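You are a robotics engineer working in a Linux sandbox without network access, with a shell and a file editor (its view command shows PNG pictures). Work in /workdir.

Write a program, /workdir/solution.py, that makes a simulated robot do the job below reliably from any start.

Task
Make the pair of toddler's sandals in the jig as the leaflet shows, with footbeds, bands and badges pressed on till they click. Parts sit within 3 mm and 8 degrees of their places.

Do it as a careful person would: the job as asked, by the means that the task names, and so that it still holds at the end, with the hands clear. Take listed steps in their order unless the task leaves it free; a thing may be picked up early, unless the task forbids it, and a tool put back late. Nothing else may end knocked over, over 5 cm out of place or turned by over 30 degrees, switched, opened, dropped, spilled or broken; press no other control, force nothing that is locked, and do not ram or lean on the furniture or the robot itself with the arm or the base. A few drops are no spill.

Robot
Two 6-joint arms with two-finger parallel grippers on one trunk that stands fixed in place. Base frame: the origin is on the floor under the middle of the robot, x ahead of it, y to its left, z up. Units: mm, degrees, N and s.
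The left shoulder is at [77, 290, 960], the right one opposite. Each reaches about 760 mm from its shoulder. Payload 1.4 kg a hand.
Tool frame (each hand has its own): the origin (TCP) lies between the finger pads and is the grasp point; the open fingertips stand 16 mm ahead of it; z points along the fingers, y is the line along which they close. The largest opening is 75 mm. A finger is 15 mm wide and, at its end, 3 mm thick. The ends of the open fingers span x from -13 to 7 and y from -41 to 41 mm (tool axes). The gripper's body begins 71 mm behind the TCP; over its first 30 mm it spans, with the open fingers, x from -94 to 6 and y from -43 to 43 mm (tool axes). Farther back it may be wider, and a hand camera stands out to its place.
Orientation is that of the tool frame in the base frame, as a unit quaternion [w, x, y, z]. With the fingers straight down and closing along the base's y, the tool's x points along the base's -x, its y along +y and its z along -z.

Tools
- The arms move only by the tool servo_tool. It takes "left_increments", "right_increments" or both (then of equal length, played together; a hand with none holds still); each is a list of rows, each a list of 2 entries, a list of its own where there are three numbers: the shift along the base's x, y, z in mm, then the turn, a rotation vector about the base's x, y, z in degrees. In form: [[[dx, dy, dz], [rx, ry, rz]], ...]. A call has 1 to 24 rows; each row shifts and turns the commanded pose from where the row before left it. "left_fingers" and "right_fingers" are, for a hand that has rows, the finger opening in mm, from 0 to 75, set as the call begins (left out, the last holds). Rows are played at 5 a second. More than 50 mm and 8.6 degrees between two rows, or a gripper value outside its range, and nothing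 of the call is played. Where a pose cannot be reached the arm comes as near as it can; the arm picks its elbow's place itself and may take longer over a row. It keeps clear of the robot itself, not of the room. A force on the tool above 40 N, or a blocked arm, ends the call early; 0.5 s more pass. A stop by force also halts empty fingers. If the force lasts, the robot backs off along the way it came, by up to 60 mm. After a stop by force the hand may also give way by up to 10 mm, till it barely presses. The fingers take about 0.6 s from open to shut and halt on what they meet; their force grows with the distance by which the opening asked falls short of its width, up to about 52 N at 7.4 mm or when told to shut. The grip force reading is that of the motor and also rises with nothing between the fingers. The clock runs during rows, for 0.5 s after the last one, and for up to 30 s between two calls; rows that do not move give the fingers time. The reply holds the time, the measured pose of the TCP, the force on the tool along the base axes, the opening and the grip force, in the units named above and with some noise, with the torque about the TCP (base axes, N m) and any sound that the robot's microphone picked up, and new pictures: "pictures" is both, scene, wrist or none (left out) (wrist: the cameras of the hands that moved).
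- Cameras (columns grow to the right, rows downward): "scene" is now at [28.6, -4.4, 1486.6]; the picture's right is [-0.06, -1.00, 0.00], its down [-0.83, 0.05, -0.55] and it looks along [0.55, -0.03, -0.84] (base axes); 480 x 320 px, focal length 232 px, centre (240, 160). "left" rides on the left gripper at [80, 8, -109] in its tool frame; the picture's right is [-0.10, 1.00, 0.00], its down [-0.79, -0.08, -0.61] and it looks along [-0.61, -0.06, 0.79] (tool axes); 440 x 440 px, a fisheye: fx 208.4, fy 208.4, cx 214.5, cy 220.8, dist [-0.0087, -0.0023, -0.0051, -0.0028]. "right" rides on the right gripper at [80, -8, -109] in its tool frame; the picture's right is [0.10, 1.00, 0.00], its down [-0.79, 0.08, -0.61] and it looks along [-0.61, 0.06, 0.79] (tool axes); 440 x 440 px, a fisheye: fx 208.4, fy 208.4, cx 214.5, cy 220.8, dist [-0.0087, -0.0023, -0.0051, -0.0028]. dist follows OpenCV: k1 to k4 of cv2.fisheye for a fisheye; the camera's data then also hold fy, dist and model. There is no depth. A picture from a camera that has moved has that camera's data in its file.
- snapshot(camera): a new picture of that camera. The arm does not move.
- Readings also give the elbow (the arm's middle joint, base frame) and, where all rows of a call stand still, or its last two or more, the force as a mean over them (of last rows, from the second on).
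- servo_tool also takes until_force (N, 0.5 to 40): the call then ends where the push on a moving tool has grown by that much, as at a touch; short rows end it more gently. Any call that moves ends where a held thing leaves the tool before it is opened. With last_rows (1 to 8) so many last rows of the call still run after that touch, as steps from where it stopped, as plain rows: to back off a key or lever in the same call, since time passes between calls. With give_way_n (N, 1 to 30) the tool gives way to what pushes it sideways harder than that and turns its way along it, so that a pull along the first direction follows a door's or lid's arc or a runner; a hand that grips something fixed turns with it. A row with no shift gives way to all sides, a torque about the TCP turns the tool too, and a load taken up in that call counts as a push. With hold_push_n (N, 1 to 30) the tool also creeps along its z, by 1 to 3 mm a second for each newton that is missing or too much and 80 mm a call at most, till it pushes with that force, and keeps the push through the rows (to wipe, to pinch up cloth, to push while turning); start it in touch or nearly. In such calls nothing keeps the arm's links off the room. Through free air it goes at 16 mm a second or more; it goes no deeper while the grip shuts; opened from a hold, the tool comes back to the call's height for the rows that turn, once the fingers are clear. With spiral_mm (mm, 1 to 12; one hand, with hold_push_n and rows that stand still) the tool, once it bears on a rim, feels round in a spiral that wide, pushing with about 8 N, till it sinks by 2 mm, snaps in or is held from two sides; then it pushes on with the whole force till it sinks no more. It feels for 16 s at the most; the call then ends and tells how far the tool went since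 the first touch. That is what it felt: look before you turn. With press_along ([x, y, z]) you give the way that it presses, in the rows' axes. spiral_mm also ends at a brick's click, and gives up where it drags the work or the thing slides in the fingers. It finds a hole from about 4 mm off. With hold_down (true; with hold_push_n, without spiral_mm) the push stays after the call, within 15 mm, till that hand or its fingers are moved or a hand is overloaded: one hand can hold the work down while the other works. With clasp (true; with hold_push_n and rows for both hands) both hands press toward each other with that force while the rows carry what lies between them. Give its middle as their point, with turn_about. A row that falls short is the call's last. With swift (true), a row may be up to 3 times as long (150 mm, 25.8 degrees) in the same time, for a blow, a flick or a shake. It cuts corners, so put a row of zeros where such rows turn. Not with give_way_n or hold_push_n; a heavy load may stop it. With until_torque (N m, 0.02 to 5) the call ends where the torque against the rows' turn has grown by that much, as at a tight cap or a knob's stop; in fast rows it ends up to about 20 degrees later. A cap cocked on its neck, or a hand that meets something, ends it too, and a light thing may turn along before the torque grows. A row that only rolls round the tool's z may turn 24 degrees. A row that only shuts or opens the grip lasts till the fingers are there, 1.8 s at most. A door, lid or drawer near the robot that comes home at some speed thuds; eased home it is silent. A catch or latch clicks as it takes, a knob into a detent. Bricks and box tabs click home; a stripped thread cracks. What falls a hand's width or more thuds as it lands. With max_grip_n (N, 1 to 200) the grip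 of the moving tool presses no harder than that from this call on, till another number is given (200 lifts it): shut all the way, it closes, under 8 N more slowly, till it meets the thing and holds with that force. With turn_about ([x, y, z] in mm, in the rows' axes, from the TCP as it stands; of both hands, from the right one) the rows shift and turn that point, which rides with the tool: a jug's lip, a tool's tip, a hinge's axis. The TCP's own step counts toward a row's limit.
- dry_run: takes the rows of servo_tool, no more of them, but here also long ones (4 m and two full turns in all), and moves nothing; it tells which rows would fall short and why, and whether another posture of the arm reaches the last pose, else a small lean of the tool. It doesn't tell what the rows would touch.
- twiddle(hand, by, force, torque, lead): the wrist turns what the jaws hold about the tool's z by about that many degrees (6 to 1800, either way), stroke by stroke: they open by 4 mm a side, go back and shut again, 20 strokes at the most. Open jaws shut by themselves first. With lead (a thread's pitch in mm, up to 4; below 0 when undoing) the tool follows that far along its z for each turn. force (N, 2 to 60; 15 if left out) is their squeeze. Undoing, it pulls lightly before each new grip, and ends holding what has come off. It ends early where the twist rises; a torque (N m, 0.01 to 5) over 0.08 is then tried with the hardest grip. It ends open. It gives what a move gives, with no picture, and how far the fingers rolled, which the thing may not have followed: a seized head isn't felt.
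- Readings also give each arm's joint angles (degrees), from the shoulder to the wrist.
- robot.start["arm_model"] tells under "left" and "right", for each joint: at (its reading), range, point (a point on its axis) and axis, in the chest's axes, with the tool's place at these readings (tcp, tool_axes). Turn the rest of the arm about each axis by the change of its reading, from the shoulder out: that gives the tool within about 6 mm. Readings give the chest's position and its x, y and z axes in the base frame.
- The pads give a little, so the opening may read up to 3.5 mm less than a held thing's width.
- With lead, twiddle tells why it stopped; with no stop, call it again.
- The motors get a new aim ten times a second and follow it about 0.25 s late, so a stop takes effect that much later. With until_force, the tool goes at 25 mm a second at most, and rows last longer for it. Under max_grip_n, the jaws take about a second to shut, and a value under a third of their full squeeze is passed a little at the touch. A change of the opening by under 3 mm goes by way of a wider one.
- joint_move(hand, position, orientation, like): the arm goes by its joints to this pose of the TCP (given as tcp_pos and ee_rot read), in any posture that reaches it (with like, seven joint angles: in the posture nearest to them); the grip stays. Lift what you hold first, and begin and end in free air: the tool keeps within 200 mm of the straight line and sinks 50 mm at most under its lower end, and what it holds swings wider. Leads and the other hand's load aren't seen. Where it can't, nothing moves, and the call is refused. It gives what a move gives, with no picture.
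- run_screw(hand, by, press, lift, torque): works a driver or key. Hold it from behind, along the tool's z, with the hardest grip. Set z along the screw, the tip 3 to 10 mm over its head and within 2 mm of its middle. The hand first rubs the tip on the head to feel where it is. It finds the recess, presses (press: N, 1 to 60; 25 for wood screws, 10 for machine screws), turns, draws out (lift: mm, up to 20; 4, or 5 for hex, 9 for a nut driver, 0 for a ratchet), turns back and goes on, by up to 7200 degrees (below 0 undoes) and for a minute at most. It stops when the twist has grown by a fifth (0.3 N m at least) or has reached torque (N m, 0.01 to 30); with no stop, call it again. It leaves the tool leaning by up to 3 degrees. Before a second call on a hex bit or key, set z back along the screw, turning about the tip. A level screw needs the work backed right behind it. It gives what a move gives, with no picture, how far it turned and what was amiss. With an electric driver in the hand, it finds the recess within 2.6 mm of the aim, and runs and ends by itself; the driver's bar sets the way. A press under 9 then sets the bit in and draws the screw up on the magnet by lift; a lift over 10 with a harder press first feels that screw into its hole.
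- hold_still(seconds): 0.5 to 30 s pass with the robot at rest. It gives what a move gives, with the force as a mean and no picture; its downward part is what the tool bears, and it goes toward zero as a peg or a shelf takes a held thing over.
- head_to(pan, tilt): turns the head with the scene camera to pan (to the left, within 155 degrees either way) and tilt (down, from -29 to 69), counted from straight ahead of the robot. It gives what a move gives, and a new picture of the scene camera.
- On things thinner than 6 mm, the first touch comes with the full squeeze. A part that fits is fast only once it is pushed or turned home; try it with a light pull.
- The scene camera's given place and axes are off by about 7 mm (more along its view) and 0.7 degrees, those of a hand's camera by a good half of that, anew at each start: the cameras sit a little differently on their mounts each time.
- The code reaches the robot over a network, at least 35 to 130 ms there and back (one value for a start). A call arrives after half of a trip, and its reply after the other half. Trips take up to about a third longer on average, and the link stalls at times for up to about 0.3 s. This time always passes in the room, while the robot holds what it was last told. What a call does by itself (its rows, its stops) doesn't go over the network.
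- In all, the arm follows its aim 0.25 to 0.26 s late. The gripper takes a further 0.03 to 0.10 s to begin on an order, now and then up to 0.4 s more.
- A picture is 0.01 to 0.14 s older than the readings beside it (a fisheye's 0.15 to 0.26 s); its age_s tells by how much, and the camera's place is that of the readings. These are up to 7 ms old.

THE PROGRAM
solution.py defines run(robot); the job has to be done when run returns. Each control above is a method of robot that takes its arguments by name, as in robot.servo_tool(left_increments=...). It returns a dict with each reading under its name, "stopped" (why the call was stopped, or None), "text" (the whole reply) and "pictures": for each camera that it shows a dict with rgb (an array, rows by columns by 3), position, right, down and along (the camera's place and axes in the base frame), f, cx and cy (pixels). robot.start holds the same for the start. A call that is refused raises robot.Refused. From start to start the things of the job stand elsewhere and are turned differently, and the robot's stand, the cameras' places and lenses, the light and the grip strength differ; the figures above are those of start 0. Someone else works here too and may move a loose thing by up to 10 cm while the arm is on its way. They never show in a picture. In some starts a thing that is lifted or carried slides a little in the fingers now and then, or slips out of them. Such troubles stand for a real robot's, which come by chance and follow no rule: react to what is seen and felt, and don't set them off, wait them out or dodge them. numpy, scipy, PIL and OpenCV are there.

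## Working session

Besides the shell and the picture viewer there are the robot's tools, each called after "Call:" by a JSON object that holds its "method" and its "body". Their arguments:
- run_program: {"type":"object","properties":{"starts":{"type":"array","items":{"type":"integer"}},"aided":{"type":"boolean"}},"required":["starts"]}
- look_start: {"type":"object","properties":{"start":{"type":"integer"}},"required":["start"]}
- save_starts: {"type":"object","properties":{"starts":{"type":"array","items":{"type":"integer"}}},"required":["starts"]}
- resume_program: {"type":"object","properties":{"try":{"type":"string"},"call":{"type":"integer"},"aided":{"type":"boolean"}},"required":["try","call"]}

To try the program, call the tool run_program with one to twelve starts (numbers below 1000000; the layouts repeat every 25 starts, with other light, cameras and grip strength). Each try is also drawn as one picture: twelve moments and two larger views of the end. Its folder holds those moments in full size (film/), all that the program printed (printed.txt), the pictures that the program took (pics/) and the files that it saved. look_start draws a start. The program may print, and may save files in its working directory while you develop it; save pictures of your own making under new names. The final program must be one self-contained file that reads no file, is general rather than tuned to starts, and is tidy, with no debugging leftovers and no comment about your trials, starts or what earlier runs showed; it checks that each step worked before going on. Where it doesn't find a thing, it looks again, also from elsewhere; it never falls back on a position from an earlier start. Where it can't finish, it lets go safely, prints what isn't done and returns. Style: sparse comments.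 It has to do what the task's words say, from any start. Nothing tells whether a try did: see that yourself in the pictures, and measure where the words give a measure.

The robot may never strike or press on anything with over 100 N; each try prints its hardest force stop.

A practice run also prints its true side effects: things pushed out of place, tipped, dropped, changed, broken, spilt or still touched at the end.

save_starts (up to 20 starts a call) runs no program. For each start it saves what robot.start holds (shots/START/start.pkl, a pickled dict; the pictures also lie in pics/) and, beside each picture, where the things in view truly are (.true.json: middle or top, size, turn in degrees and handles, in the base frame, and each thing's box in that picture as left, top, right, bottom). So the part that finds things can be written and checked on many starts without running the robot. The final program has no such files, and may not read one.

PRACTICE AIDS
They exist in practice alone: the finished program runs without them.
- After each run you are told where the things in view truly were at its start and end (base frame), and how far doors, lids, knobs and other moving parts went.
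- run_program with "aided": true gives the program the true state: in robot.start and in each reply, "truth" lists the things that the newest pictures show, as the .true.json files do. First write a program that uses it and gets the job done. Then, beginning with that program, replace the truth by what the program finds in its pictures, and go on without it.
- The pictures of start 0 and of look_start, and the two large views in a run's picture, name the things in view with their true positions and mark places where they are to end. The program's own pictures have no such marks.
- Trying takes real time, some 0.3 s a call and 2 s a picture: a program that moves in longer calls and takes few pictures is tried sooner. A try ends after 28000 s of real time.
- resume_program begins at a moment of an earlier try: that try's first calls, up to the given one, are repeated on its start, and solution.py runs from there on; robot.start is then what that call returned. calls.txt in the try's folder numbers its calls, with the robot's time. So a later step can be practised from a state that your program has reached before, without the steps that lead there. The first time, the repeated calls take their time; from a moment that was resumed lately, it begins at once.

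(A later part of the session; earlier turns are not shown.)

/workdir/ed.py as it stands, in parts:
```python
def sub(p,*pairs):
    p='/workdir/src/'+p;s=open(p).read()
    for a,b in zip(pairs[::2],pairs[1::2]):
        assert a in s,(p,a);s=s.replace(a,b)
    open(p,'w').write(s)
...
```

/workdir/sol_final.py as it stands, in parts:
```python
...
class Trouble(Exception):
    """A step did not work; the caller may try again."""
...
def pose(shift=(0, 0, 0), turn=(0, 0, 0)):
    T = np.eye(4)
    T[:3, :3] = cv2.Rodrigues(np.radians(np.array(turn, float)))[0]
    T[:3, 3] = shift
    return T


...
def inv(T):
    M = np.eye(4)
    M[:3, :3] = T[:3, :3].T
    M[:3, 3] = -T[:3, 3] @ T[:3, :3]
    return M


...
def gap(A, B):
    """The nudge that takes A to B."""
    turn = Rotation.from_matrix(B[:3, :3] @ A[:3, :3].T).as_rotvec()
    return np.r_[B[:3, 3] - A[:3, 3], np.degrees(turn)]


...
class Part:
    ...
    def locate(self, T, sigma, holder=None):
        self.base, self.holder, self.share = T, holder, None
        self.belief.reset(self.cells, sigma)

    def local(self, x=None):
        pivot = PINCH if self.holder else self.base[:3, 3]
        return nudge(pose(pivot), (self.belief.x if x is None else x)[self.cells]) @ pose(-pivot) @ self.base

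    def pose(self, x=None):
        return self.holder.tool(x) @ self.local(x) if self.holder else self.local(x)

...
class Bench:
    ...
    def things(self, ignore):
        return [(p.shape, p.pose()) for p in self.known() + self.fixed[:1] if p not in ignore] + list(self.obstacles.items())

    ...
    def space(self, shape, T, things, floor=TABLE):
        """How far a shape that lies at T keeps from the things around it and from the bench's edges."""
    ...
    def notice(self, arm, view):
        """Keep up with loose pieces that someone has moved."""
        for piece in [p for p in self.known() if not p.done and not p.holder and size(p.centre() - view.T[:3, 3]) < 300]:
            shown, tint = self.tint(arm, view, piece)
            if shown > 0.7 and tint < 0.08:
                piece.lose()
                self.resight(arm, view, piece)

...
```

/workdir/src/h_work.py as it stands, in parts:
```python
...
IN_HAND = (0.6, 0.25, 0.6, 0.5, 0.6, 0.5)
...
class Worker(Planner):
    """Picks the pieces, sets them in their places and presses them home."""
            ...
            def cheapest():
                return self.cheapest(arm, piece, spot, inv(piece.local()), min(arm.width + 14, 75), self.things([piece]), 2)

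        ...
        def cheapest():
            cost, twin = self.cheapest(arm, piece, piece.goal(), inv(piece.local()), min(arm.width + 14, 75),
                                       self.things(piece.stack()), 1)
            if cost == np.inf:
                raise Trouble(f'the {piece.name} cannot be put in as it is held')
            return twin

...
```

View /workdir/v/a.png

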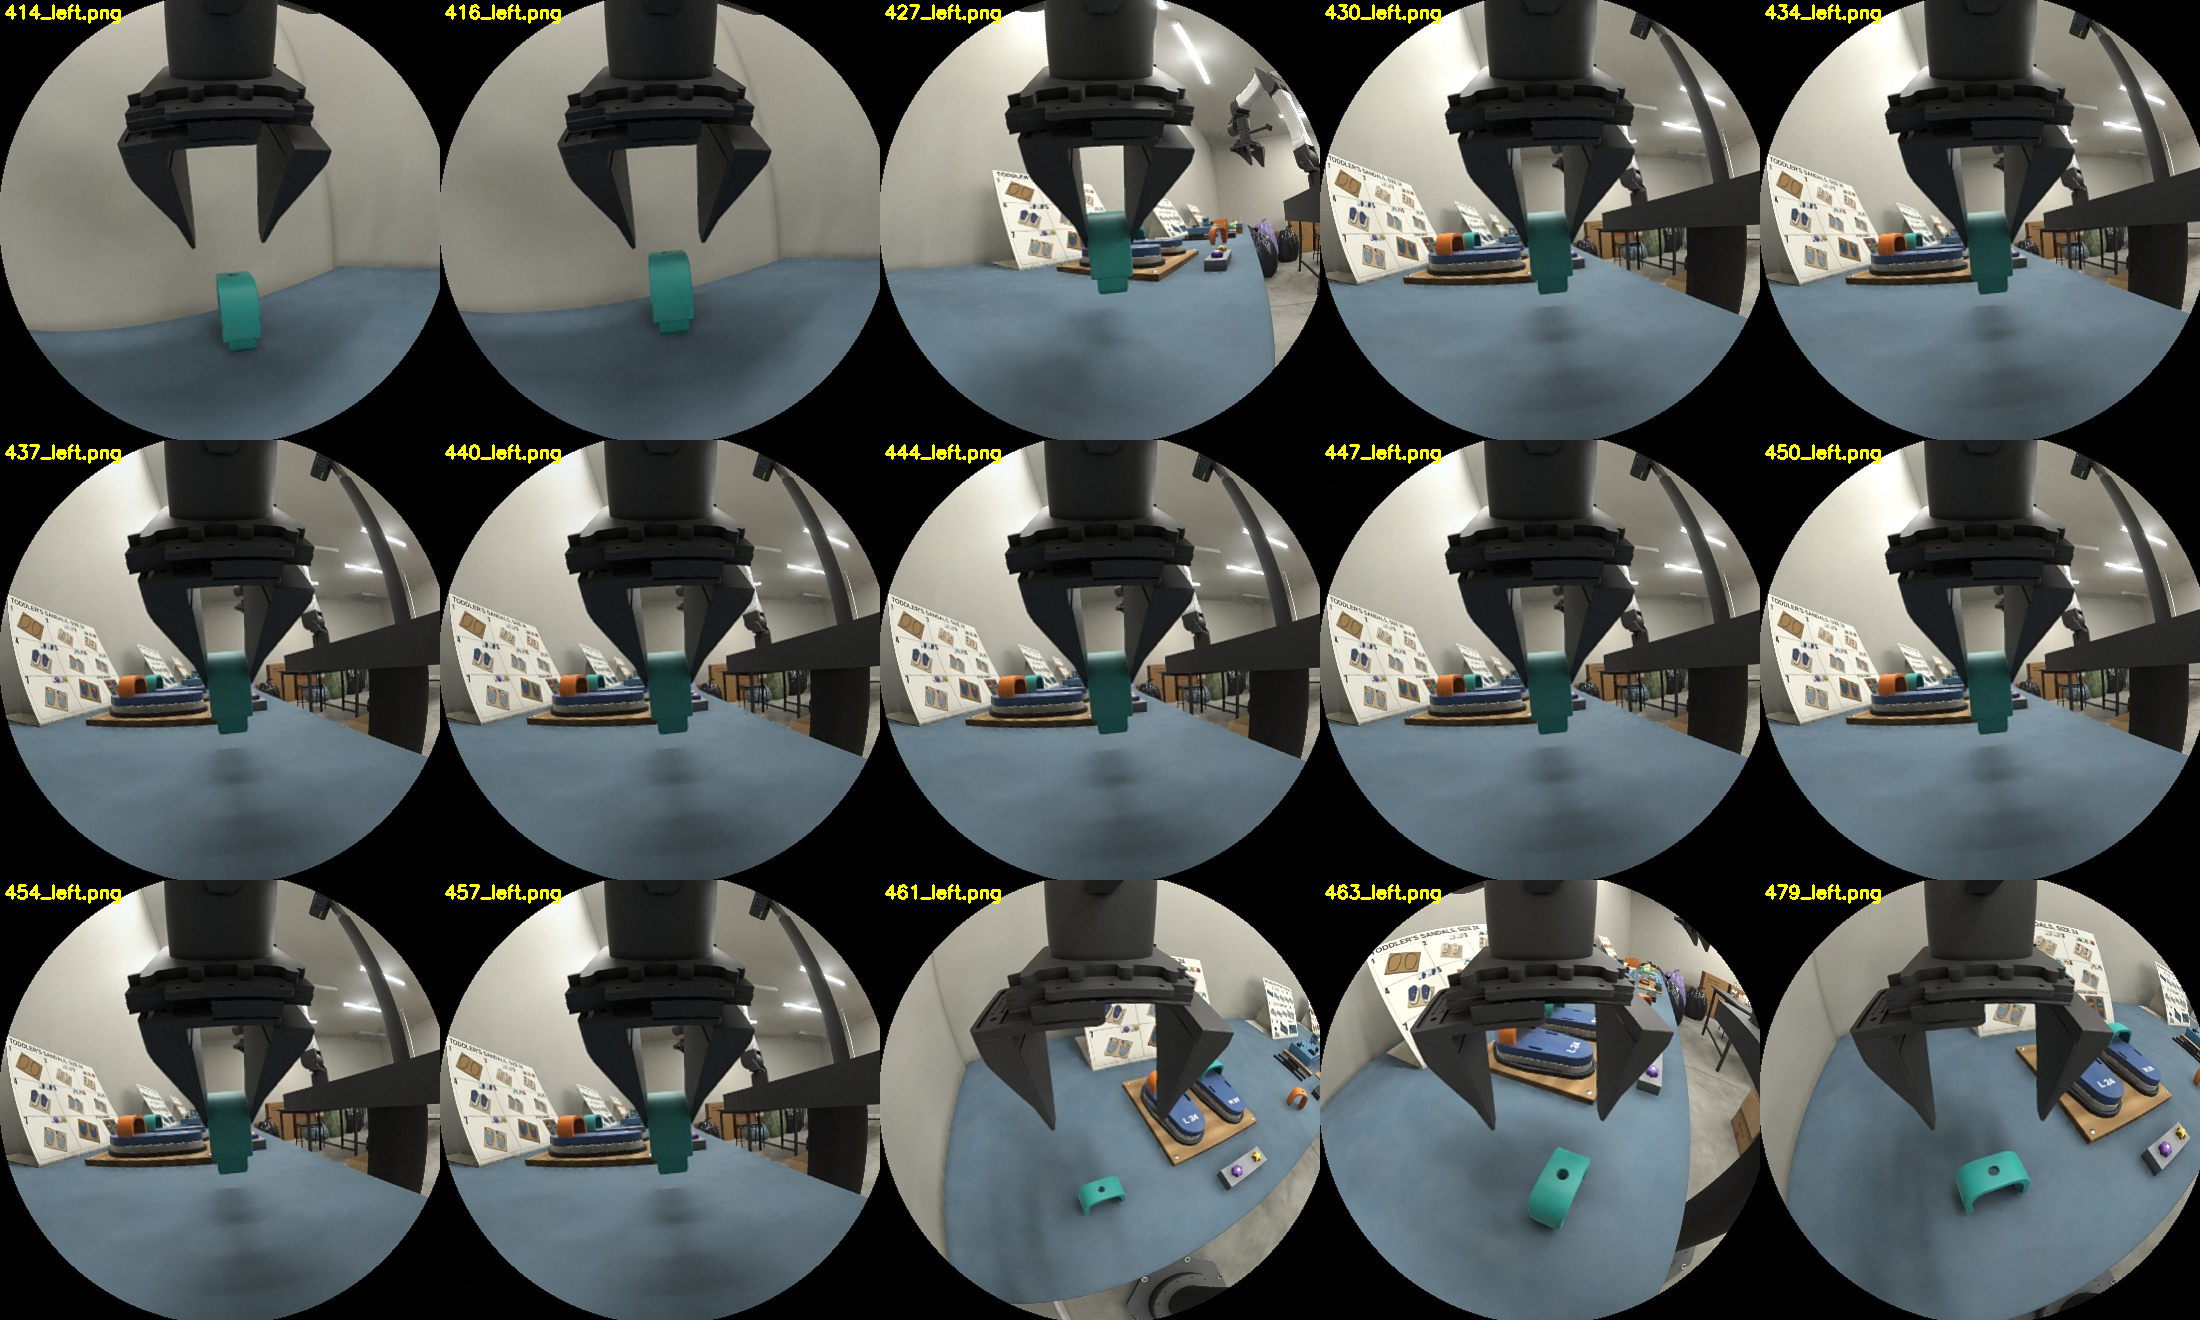

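```bash
cd /workdir && ls runs/072_start440/pics | grep png | tr '\n' ' ' | sed 's/.png//g'; echo; awk '$4=="snapshot"{printf "%s:%s ", $1,$2}' runs/072_start440/calls.txt | cut -c 500-1300
```

```text
000_left 000_right 000_scene 004_scene 011_right 014_right 018_right 021_right 023_right 026_right 032_left 034_left 037_left 040_left 043_left 046_left 048_left 052_left 054_left 057_left 063_right 066_right 068_right 071_right 075_left 077_left 084_left 086_left 093_left 096_left 100_right 102_right 109_right 111_right 116_right 119_right 124_left 129_left 143_left 145_left 156_left 158_left 164_left 171_left 173_left 180_left 183_left 187_left 198_left 200_left 208_left 211_right 217_right 231_right 233_right 291_right 293_right 337_right 339_right 399_right 402_right 410_right 414_right 420_right 422_right 432_right 434_right 438_right 443_right 445_right 453_right 455_right 459_right 467_right 469_right 476_right 480_left 482_left 487_left 489_left 496_left 500_right 502_right 509_right 511_right 519_right 521_right 523_right 530_right 532_right 540_right 543_right 545_right 555_right 557_right 570_right 574_left 576_left 585_left 592_left 594_left 602_left 604_left 614_left 618_right 620_right 629_right 631_right 636_right 638_right 642_right 648_right 650_right 659_right 661_right 665_right 669_right 671_right 677_right 
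97:515.6 354:605.8 357:611.8 364:622.4 368:629.9 374:639.1 376:641.1 385:653.3 387:659.3 391:666.7 396:674.8 398:676.9 405:687.0 407:693.2 411:700.6 419:714.9 421:717.1 427:725.0 431:736.2 433:738.4 438:748.1 440:750.2 447:760.0 450:770.1 452:772.1 459:784.0 461:786.0 469:796.5 471:800.7 473:802.9 479:813.1 481:815.1 489:826.4 492:833.2 494:835.2 503:850.9 505:852.8 518:871.4 522:883.3 524:885.4 532:896.7 539:909.5 541:911.7 549:926.2 551:929.1 561:943.3 564:953.6 566:955.6 575:972.5 577:974.6 582:982.3 584:987.2 588:993.9 593:1002.8 595:1005.0 604:1017.0 606:1021.9 610:1028.5 614:1035.4 616:1037.7 622:1045.3 
```

```bash
cd /workdir && python3 - <<'EOF'
import cv2,numpy as np
ims=[]
for k in (211,217,231,233,291,293,337,339,399,402,410,414,420,422,432,434,438,443):
    im=cv2.imread(f'runs/072_start440/pics/{k}_right.png')[::-1,::-1][150:330,135:315]
    im=cv2.resize(im,None,fx=1.8,fy=1.8,interpolation=cv2.INTER_CUBIC);cv2.putText(im,str(k),(5,20),0,.7,(0,255,255),2);ims.append(im)
cv2.imwrite('v/a.png',np.vstack([np.hstack(ims[i:i+6]) for i in range(0,18,6)]))
EOF
```

```text
(no output)
```

View /workdir/v/a.png

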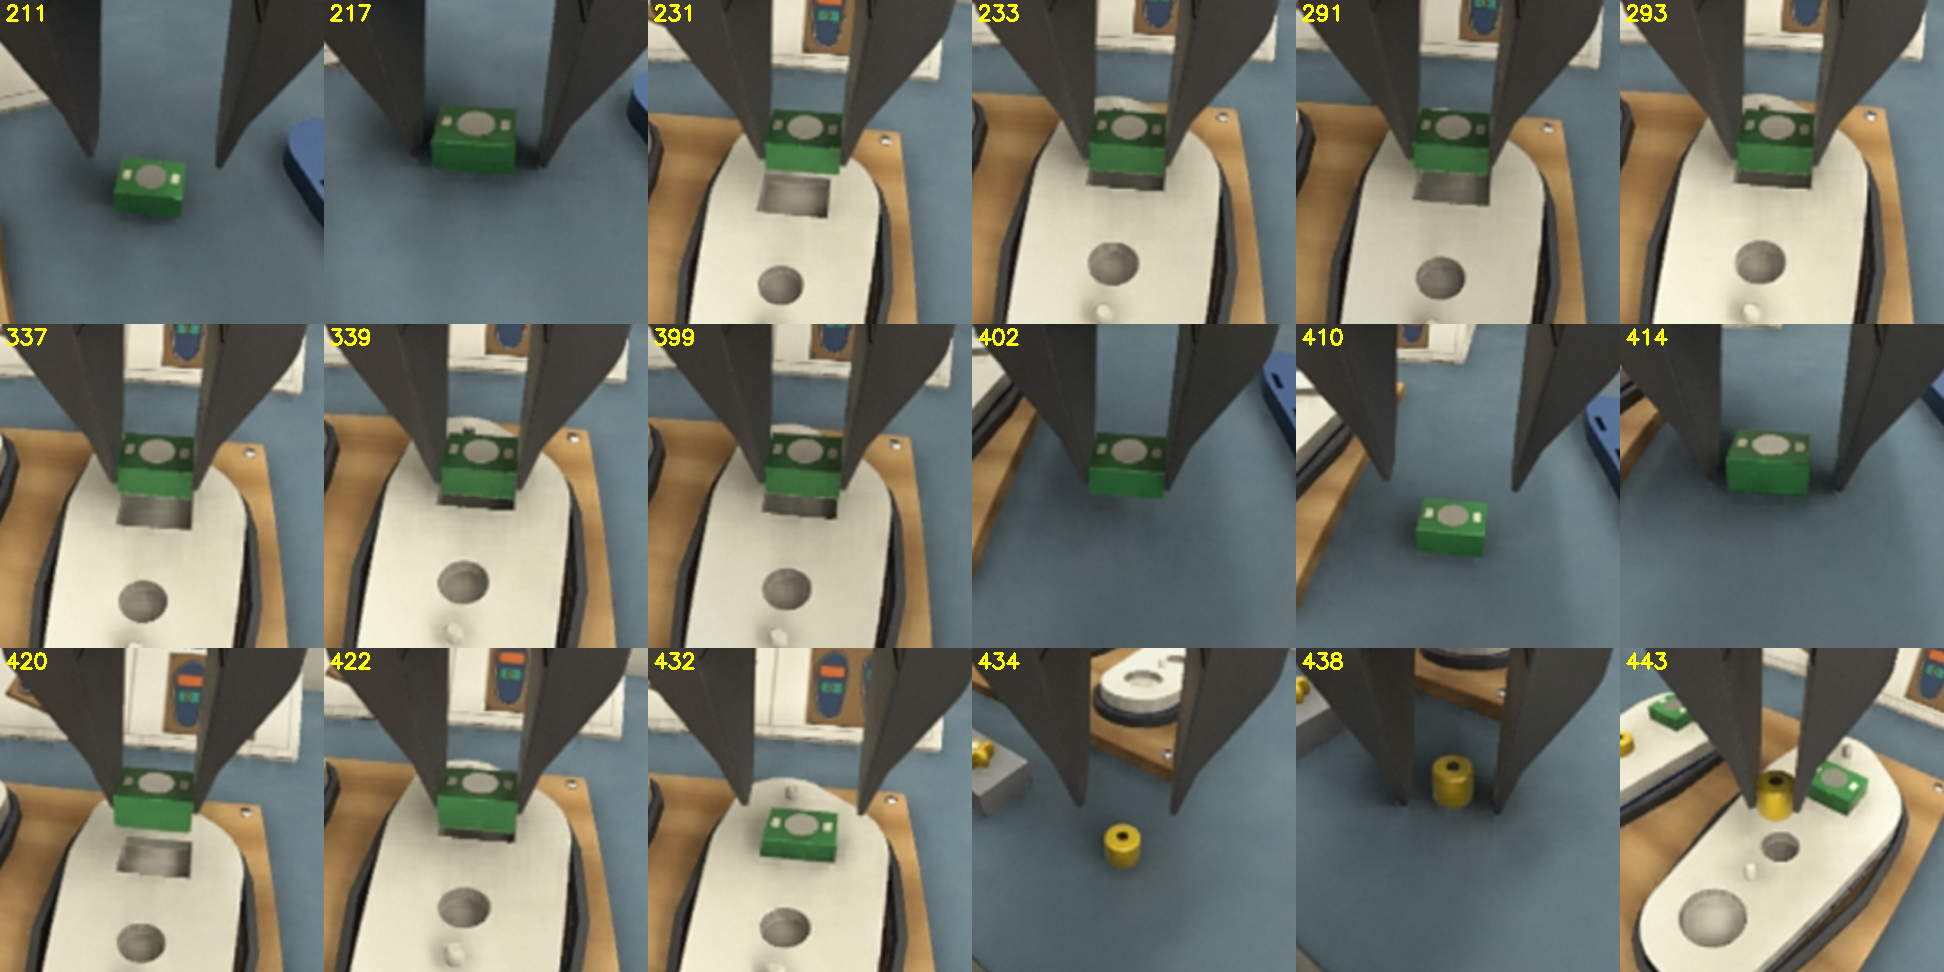

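```bash
cd /workdir && cat ed.py; grep -n "def set_down" -A26 src/*.py; grep -n "def advance" -A8 src/*.py; grep -n "def refit" -A32 sol_final_053.py; cat sol_drop.py | tail -60
```

```text
def sub(p,*pairs):
    p='/workdir/src/'+p;s=open(p).read()
    for a,b in zip(pairs[::2],pairs[1::2]):
        assert a in s,(p,a);s=s.replace(a,b)
    open(p,'w').write(s)
def between(p,a,b,new):
    p='/workdir/src/'+p;s=open(p).read();i=s.index(a);j=s.index(b,i) if b else len(s)
    open(p,'w').write(s[:i]+new+s[j:])
src/h_work.py:106:    def set_down(self, piece, spots):
src/h_work.py-107-        """Lay the held piece on the first of the spots that is free and within reach."""
src/h_work.py-108-        arm = piece.holder
src/h_work.py-109-        for spot in spots:
src/h_work.py-110-            def cheapest():
src/h_work.py-111-                return self.cheapest(arm, piece, spot, inv(piece.local()), min(arm.width + 14, 75), self.things([piece]), 2)
src/h_work.py-112-
src/h_work.py-113-            if cheapest()[0] == np.inf:
src/h_work.py-114-                continue
src/h_work.py-115-            where = spot @ cheapest()[1]
src/h_work.py-116-            self.go(arm, lifted(where, 25) @ inv(piece.local()))
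src/h_work.py-117-            self.notice(arm, self.watch(arm))
src/h_work.py-118-            if self.space(piece.shape, where, self.things([piece])) > 5 and cheapest()[0] < np.inf:
src/h_work.py-119-                arm.move(lifted(where, 6) @ inv(piece.local()), until_force=14)
src/h_work.py-120-                self.check_hold(arm)
src/h_work.py-121-                arm.feel_down(32)
src/h_work.py-122-                self.release(arm)
src/h_work.py-123-                if arm.grasp.turning or piece.shape.floor:
src/h_work.py-124-                    return piece.lose()
src/h_work.py-125-                return self.sight(piece, at(*piece.pose()[:2, 3], TABLE, heading(piece.pose())))
src/h_work.py-126-        piece.locate(arm.gripped, IN_HAND, arm)
src/h_work.py-127-        raise Trouble(f'there is no free spot for the {piece.name}')
src/h_work.py-128-
src/h_work.py-129-    def put_aside(self, arm):
src/h_work.py-130-        piece = arm.held
src/h_work.py-131-        turned = (self.righted(arm, piece, arm.grasp, station)[1] for station in self.stations(arm, piece))
src/h_work.py-132-        self.set_down(piece, turned if arm.grasp.turning else self.spots(piece))
src/h_work.py:301:    def advance(self, piece):
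src/h_work.py-302-        """Take the next step that brings the piece nearer to its place."""
src/h_work.py-303-        for arm in self.arms:
src/h_work.py-304-            if arm.held and not (arm.held is piece and piece.shape.floor and arm.grasp.final):
src/h_work.py-305-                self.put_aside(arm)
src/h_work.py-306-        if piece.base is None:
src/h_work.py-307-            self.find(piece)
src/h_work.py-308-            if piece.astray().max() < 5 and self.secure(piece):
src/h_work.py-309-                return
1512:    def refit(self, arm, view, piece, sigma):
1513-        """Fit a piece that may have slid up or down and shifted by about sigma."""
1514-        others = [p for p in self.known() if p.done or not piece.holder]
1515-        saved, back = self.belief.save(), (arm.tool() if piece.holder else EYE)[:3, :3].T
1516-        up, right = np.r_[back @ UP, 0, 0, 0], np.r_[0, 0, 0, back @ view.T[:3, 0]]
1517-        # A piece that stays put in the hand looks the same each time, so only its first picture counts.
1518-        seen = piece.share is not None
1519-        track(arm, view, [piece], others, (3, 2, 2))
1520-        share, extent = self.fitted(arm, view, piece), piece.extent
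1521-        best = share + 0.1, share, saved if seen else self.belief.save(), None
1522-        for shift, pitch in itertools.product((0, -3.5, 3.5, -7, 7), (0,) if piece.shape.small else (0, -9, 9)):
1523-            if best[0] > 0.9 + 0.1 * (shift == pitch == 0):
1524-                break
1525-            self.belief.restore(saved)
1526-            # The outline of a small piece tells next to nothing of its distance and its tilt.
1527-            noise = np.minimum(sigma, (0.7, 0.7, 0.7, 0.5, 0.5, 9)) if piece.shape.small else sigma
1528-            self.belief.loosen(piece.cells, np.vstack([np.diag(noise), 2.5 * up]))
1529-            self.belief.x[piece.cells] += up * shift + right * pitch
1530-            track(arm, view, [piece], others, (7, 4, 3, 2))
1531-            share = self.fitted(arm, view, piece)
1532-            score = share * min(1, (piece.extent + 3) / (extent + 1))
1533-            best = max(best, (score, share, self.belief.save(), (shift, pitch)), key=lambda fit: fit[0])
1534-        piece.share = best[1]
1535-        self.belief.restore(best[2])
1536-
1537-    def examine(self, piece):
1538-        if len(self.failures) > 1 and not piece.shape.small:
1539-            piece.lose()
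1540-            self.find(piece)
1541-        arm, view = self.look_at(piece.centre(), 190)
1542-        self.confirm(arm, view, piece)
1543-        self.notice(arm, view)
1544-
import sys; sys.path.insert(0,'/workdir')
from exp import *
import re,random
@harness
def run(W,r):
    r.cap=1300
    start=int(re.search(r'start(\d+)',os.getcwd())[1]);rnd=random.Random(start)
    victims=set(rnd.sample([p.name for p in W.pieces[:14]],2)+[rnd.choice([p.name for p in W.pieces[10:14]])]+([W.pieces[15].name] if start%2 else []))
    print('victims',victims)
    play=core.Arm.play
    def drop(a,rows,width=None,**o):
        if a.held and a.held.name in victims and not o and len(rows)>6 and sys._getframe(1).f_code.co_name=='travel':
            victims.discard(a.held.name);k=rnd.randint(1,len(rows)-3)
            play(a,rows[:k]);print('DROP',a.held.name,'row',k,len(rows),a.held.centre())
            play(a,rows[k:k+2],width=a.width+16);a.holding=99
            return 'the held thing left the tool (test)'
        return play(a,rows,width,**o)
    core.Arm.play=drop
    try:
        for p in W.pieces:
            if not p.done:dump(W,r,p.name);W.fit(p)
    except Trouble as e:print('GAVE UP',e)
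    dump(W,r,'end');W.finish()
```

```bash
cd /workdir && cp -r src src_053 && python3 - <<'EOF'
from ed import *
sub('h_work.py',"""            self.notice(arm, self.watch(arm))
            if self.space(piece.shape, where""","""            self.notice(arm, self.watch(arm))
            if cheapest()[0] == np.inf:
                # The hand cannot make up for how the piece hangs now, so it sets it down as it took it.
                piece.locate(arm.gripped, IN_HAND, arm)
            if self.space(piece.shape, where""",
"""        for arm in self.arms:
            if arm.held and not (arm.held is piece and piece.shape.floor and arm.grasp.final):
""","""        for arm in self.arms:
            # A badge falls over on the bench, so it is tried several times before it is laid down for a new grasp.
            if arm.held and not (arm.held is piece and piece.shape.floor and arm.grasp.final and len(self.failures) % 6):
""")
EOF
python3 final.py && diff sol_final_053.py sol_final.py; cat > inj.txt <<'EOF'


_run = run
def run(robot):
    import sys
    watch, insert, count = Worker.watch, Worker.insert, {}
    def tilted(self, arm, *a):
        view = watch(self, arm, *a)
        p = arm.held
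        if p and sys._getframe(1).f_code.co_name == 'set_down' and arm.grasp.lean > 40:
            spot = sys._getframe(1).f_locals['spot']
            cost = lambda: self.cheapest(arm, p, spot, inv(p.local()), min(arm.width + 14, 75), self.things([p]), 2)[0]
            print('set_down', p.name, 'lean', arm.grasp.lean, 'seen turn', np.round(gap(arm.gripped, p.local()), 1), 'cost', cost())
            if cost() < np.inf:
                p.locate(pose((0, 0, 0), (0, -25, 0)) @ p.local(), IN_HAND, arm)
                if cost() < np.inf:
                    p.locate(pose((0, 0, 0), (0, 50, 0)) @ p.local(), IN_HAND, arm)
                print(' injected, cost', cost())
        return view
    def balky(self, piece):
        count[piece.name] = count.get(piece.name, 0) + 1
        if 'star' in piece.name and not count.get('laid'):
            raise Trouble('TEST: badge refused')
        return insert(self, piece)
    aside = Worker.put_aside
    def laid(self, arm):
        count['laid'] = count.get('laid') or 'star' in arm.held.name
        print('put aside', arm.held.name)
        return aside(self, arm)
    Worker.watch, Worker.insert, Worker.put_aside = tilted, balky, laid
    _run(robot)
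EOF
cat sol_final.py inj.txt > solution.py
```

```text
unused ['_'] ['run']
long [] 2099
1850a1851,1853
>             if cheapest()[0] == np.inf:
>                 # The hand cannot make up for how the piece hangs now, so it sets it down as it took it.
>                 piece.locate(arm.gripped, IN_HAND, arm)
2027c2030,2031
<             if arm.held and not (arm.held is piece and piece.shape.floor and arm.grasp.final):
---
>             # A badge falls over on the bench, so it is tried several times before it is laid down for a new grasp.
>             if arm.held and not (arm.held is piece and piece.shape.floor and arm.grasp.final and len(self.failures) % 6):
```

Call:
{"method": "run_program", "body": {"starts": [458,483,451,449], "aided": true}}

```text
start 458: the program ran to its end; ended at 984 s after 552 calls; force stops 0; side effects: none; picture: runs/073_start458/film.png
truly, at the start (base frame, mm): left sandal sole middle [532.0, 149.0, 752.0], turned -93.0 degrees; heel cushion middle [679.0, 67.0, 748.0], turned 138.0 degrees; squeaker middle [431.0, 276.0, 748.0], turned 59.0 degrees; light module middle [352.0, 311.0, 748.0], turned -22.0 degrees; right sandal sole middle [512.0, -229.0, 752.0], turned -89.0 degrees; heel cushion middle [387.0, -217.0, 748.0], turned 144.0 degrees; squeaker middle [341.0, -447.0, 748.0], turned -29.0 degrees; light module middle [508.0, -419.0, 748.0], turned 44.0 degrees; left sandal footbed middle [616.0, 279.0, 747.0], turned -115.0 degrees; orange low sandal band middle [392.0, 132.0, 763.0], turned -172.0 degrees; teal high sandal band middle [653.0, 409.0, 769.0], turned 66.0 degrees; yellow star badge middle [365.0, -81.0, 759.0], turned -90.0 degrees; right sandal footbed middle [569.0, -334.0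, 747.0], turned 85.0 degrees; teal low sandal band middle [664.0, -512.0, 763.0], turned -178.0 degrees; orange high sandal band middle [409.0, -375.0, 769.0], turned -132.0 degrees; purple flower badge middle [365.0, -20.0, 759.0], turned -90.0 degrees
truly, at the end (base frame, mm): left sandal sole middle [542.0, 12.0, 764.0], turned -90.0 degrees; right sandal sole middle [541.0, -113.0, 764.0], turned -90.0 degrees; left sandal footbed middle [542.0, 12.0, 777.0], turned -90.0 degrees; orange low sandal band middle [576.0, 11.0, 796.0], turned -90.0 degrees; teal high sandal band middle [532.0, 12.0, 802.0], turned -90.0 degrees; yellow star badge middle [532.0, 10.0, 832.0], turned -90.0 degrees; right sandal footbed middle [541.0, -113.0, 777.0], turned -90.0 degrees; teal low sandal band middle [575.0, -113.0, 796.0], turned -90.0 degrees; orange high sandal band middle [531.0, -113.0, 802.0], turned -90.0 degrees; purple flower badge middle [531.0, -113.0, 832.0], turned -89.0 degrees; sealer handle middle [380.0, -600.0, 751.0], turned -90.0 degrees; timer module middle [377.0, -700.0, 757.0], turned -90.0 degrees; clamp strip middle [540.0, -577.0, 753.0], turned 0.0 degrees; clamp strip middle [540.0, -625.0, 753.0], turned 0.0 degrees
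the left squeaker has been moved
set_down left heel cushion lean 49 seen turn [ 0.3 -0.2  0.1  0.2 -0.  -0.2] cost 0.5010965553509934
 injected, cost inf
the left footbed slipped out
set_down left high band lean 49 seen turn [-0.3  0.1 -0.5 -0.   0.4  0.1] cost 0.6413878830553728
 injected, cost inf
TEST: badge refused
TEST: badge refused
TEST: badge refused
TEST: badge refused
TEST: badge refused
TEST: badge refused
put aside left star badge
Both sandals are made.

start 483: the program ran to its end; ended at 904 s after 495 calls; force stops 0; side effects: none; picture: runs/073_start483/film.png
truly, at the start (base frame, mm): left sandal sole middle [532.0, 149.0, 752.0], turned -93.0 degrees; heel cushion middle [679.0, 67.0, 748.0], turned 138.0 degrees; squeaker middle [431.0, 276.0, 748.0], turned 59.0 degrees; light module middle [352.0, 311.0, 748.0], turned -22.0 degrees; right sandal sole middle [512.0, -229.0, 752.0], turned -89.0 degrees; heel cushion middle [387.0, -217.0, 748.0], turned 144.0 degrees; squeaker middle [341.0, -447.0, 748.0], turned -29.0 degrees; light module middle [508.0, -419.0, 748.0], turned 44.0 degrees; left sandal footbed middle [616.0, 279.0, 747.0], turned -115.0 degrees; orange low sandal band middle [392.0, 132.0, 763.0], turned -172.0 degrees; teal high sandal band middle [653.0, 409.0, 769.0], turned 66.0 degrees; yellow star badge middle [365.0, -81.0, 759.0], turned -90.0 degrees; right sandal footbed middle [569.0, -334.0, 747.0], turned 85.0 degrees; teal low sandal band middle [664.0, -512.0, 763.0], turned -178.0 degrees; orange high sandal band middle [409.0, -375.0, 769.0], turned -132.0 degrees; purple flower badge middle [365.0, -20.0, 759.0], turned -90.0 degrees
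truly, at the end (base frame, mm): left sandal sole middle [542.0, 11.0, 764.0], turned -90.0 degrees; right sandal sole middle [542.0, -112.0, 764.0], turned -90.0 degrees; left sandal footbed middle [542.0, 11.0, 777.0], turned -90.0 degrees; orange low sandal band middle [577.0, 11.0, 796.0], turned -90.0 degrees; teal high sandal band middle [533.0, 11.0, 802.0], turned -90.0 degrees; yellow star badge middle [533.0, 10.0, 832.0], turned -88.0 degrees; right sandal footbed middle [542.0, -112.0, 777.0], turned -90.0 degrees; teal low sandal band middle [577.0, -112.0, 796.0], turned 90.0 degrees; orange high sandal band middle [533.0, -112.0, 802.0], turned -90.0 degrees; purple flower badge middle [533.0, -112.0, 832.0], turned -88.0 degrees; sealer handle middle [380.0, -600.0, 751.0], turned -90.0 degrees; timer module middle [377.0, -700.0, 757.0], turned -90.0 degrees; clamp strip middle [540.0, -577.0, 753.0], turned 0.0 degrees; clamp strip middle [540.0, -625.0, 753.0], turned 0.0 degrees; glass cloth cover middle [540.0, -695.0, 749.0], turned 0.0 degrees
the left sole is not where it was
set_down left heel cushion lean 49 seen turn [-0.2 -0.  -0.2 -0.   0.1  0. ] cost 0.5079200034902092
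 injected, cost inf
set_down left high band lean 49 seen turn [-1.4  0.4 -3.  -0.4  1.8  0.4] cost 0.5804484238392564
 injected, cost inf
TEST: badge refused
TEST: badge refused
TEST: badge refused
TEST: badge refused
TEST: badge refused
TEST: badge refused
put aside left star badge
Both sandals are made.

start 451: the program ran to its end; ended at 1082 s after 610 calls; force stops 0; side effects: none; picture: runs/073_start451/film.png
truly, at the start (base frame, mm): left sandal sole middle [513.0, 429.0, 752.0], turned 102.0 degrees; heel cushion middle [443.0, 563.0, 748.0], turned 20.0 degrees; squeaker middle [637.0, 397.0, 748.0], turned -105.0 degrees; light module middle [679.0, 683.0, 748.0], turned 120.0 degrees; right sandal sole middle [504.0, 45.0, 752.0], turned -90.0 degrees; heel cushion middle [389.0, -223.0, 748.0], turned 87.0 degrees; squeaker middle [588.0, 118.0, 748.0], turned -4.0 degrees; light module middle [361.0, 35.0, 748.0], turned -86.0 degrees; left sandal footbed middle [600.0, 555.0, 747.0], turned -86.0 degrees; orange low sandal band middle [315.0, 561.0, 763.0], turned 150.0 degrees; teal high sandal band middle [293.0, 390.0, 769.0], turned -54.0 degrees; yellow star badge middle [315.0, 219.0, 759.0], turned -90.0 degrees; right sandal footbed middle [408.0, -87.0, 747.0], turned -102.0 degrees; teal low sandal band middle [325.0, 116.0, 763.0], turned -51.0 degrees; orange high sandal band middle [650.0, -54.0, 769.0], turned -56.0 degrees; purple flower badge middle [315.0, 280.0, 759.0], turned -90.0 degrees
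truly, at the end (base frame, mm): left sandal sole middle [492.0, 311.0, 764.0], turned -90.0 degrees; right sandal sole middle [492.0, 188.0, 764.0], turned -90.0 degrees; left sandal footbed middle [492.0, 311.0, 777.0], turned -90.0 degrees; orange low sandal band middle [526.0, 311.0, 796.0], turned 89.0 degrees; teal high sandal band middle [482.0, 311.0, 802.0], turned -91.0 degrees; yellow star badge middle [482.0, 310.0, 832.0], turned -89.0 degrees; right sandal footbed middle [492.0, 188.0, 777.0], turned -89.0 degrees; teal low sandal band middle [527.0, 189.0, 796.0], turned -90.0 degrees; orange high sandal band middle [483.0, 188.0, 802.0], turned -89.0 degrees; purple flower badge middle [483.0, 188.0, 832.0], turned -89.0 degrees; spare sealer arm middle [300.0, -662.0, 776.0], turned -90.0 degrees; timer module middle [327.0, -400.0, 757.0], turned -90.0 degrees; insulating bar middle [390.0, -660.0, 765.0], turned -90.0 degrees; sealer handle middle [330.0, -300.0, 751.0], turned -90.0 degrees; glass cloth cover middle [490.0, -395.0, 749.0], turned 0.0 degrees; clamp strip middle [490.0, -325.0, 753.0], turned 0.0 degrees
the left light module needs another grasp
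TEST: badge refused
TEST: badge refused
TEST: badge refused
TEST: badge refused
TEST: badge refused
TEST: badge refused
put aside left star badge
Both sandals are made.

start 449: the program ran to its end; ended at 1120 s after 578 calls; force stops 0; side effects: none; picture: runs/073_start449/film.png
truly, at the start (base frame, mm): left sandal sole middle [555.0, 141.0, 752.0], turned -81.0 degrees; heel cushion middle [768.0, 340.0, 748.0], turned 71.0 degrees; squeaker middle [486.0, 229.0, 748.0], turned -3.0 degrees; light module middle [449.0, 389.0, 748.0], turned -120.0 degrees; right sandal sole middle [621.0, -214.0, 752.0], turned 102.0 degrees; heel cushion middle [453.0, -452.0, 748.0], turned -1.0 degrees; squeaker middle [400.0, -330.0, 748.0], turned -119.0 degrees; light module middle [388.0, -475.0, 748.0], turned 144.0 degrees; left sandal footbed middle [606.0, 288.0, 747.0], turned -72.0 degrees; orange low sandal band middle [401.0, 197.0, 763.0], turned 111.0 degrees; teal high sandal band middle [574.0, 427.0, 769.0], turned -142.0 degrees; yellow star badge middle [415.0, -81.0, 759.0], turned -90.0 degrees; right sandal footbed middle [598.0, -417.0, 747.0], turned -164.0 degrees; teal low sandal band middle [407.0, -201.0, 763.0], turned -146.0 degrees; orange high sandal band middle [736.0, -431.0, 769.0], turned -44.0 degrees; purple flower badge middle [415.0, -20.0, 759.0], turned -90.0 degrees
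truly, at the end (base frame, mm): left sandal sole middle [592.0, 11.0, 764.0], turned -90.0 degrees; right sandal sole middle [592.0, -112.0, 764.0], turned -90.0 degrees; left sandal footbed middle [592.0, 11.0, 777.0], turned -90.0 degrees; orange low sandal band middle [626.0, 11.0, 796.0], turned 89.0 degrees; teal high sandal band middle [582.0, 11.0, 802.0], turned 90.0 degrees; yellow star badge middle [582.0, 10.0, 832.0], turned -90.0 degrees; right sandal footbed middle [592.0, -112.0, 777.0], turned -90.0 degrees; teal low sandal band middle [627.0, -112.0, 796.0], turned -90.0 degrees; orange high sandal band middle [583.0, -112.0, 802.0], turned -90.0 degrees; purple flower badge middle [583.0, -112.0, 832.0], turned -90.0 degrees; sealer handle middle [430.0, -600.0, 751.0], turned -90.0 degrees; timer module middle [427.0, -700.0, 757.0], turned -90.0 degrees
set_down left heel cushion lean 45 seen turn [-0.8  0.1 -0.4 -0.  -0.1  0. ] cost 0.5007904444949917
 injected, cost inf
set_down left low band lean 55 seen turn [ -6.4   0.   -0.6  -0.2 -10.4   0.5] cost 0.6067038897356208
 injected, cost inf
the left low band has been moved
the left low band is not where it was
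that is the right high band
TEST: badge refused
TEST: badge refused
TEST: badge refused
TEST: badge refused
TEST: badge refused
TEST: badge refused
put aside left star badge
Both sandals are made.
```

```bash
cd /workdir && cp sol_final.py sol_final_074.py && cp sol_final.py solution.py && grep -c "TEST\|_run" solution.py
```

```text
0
```

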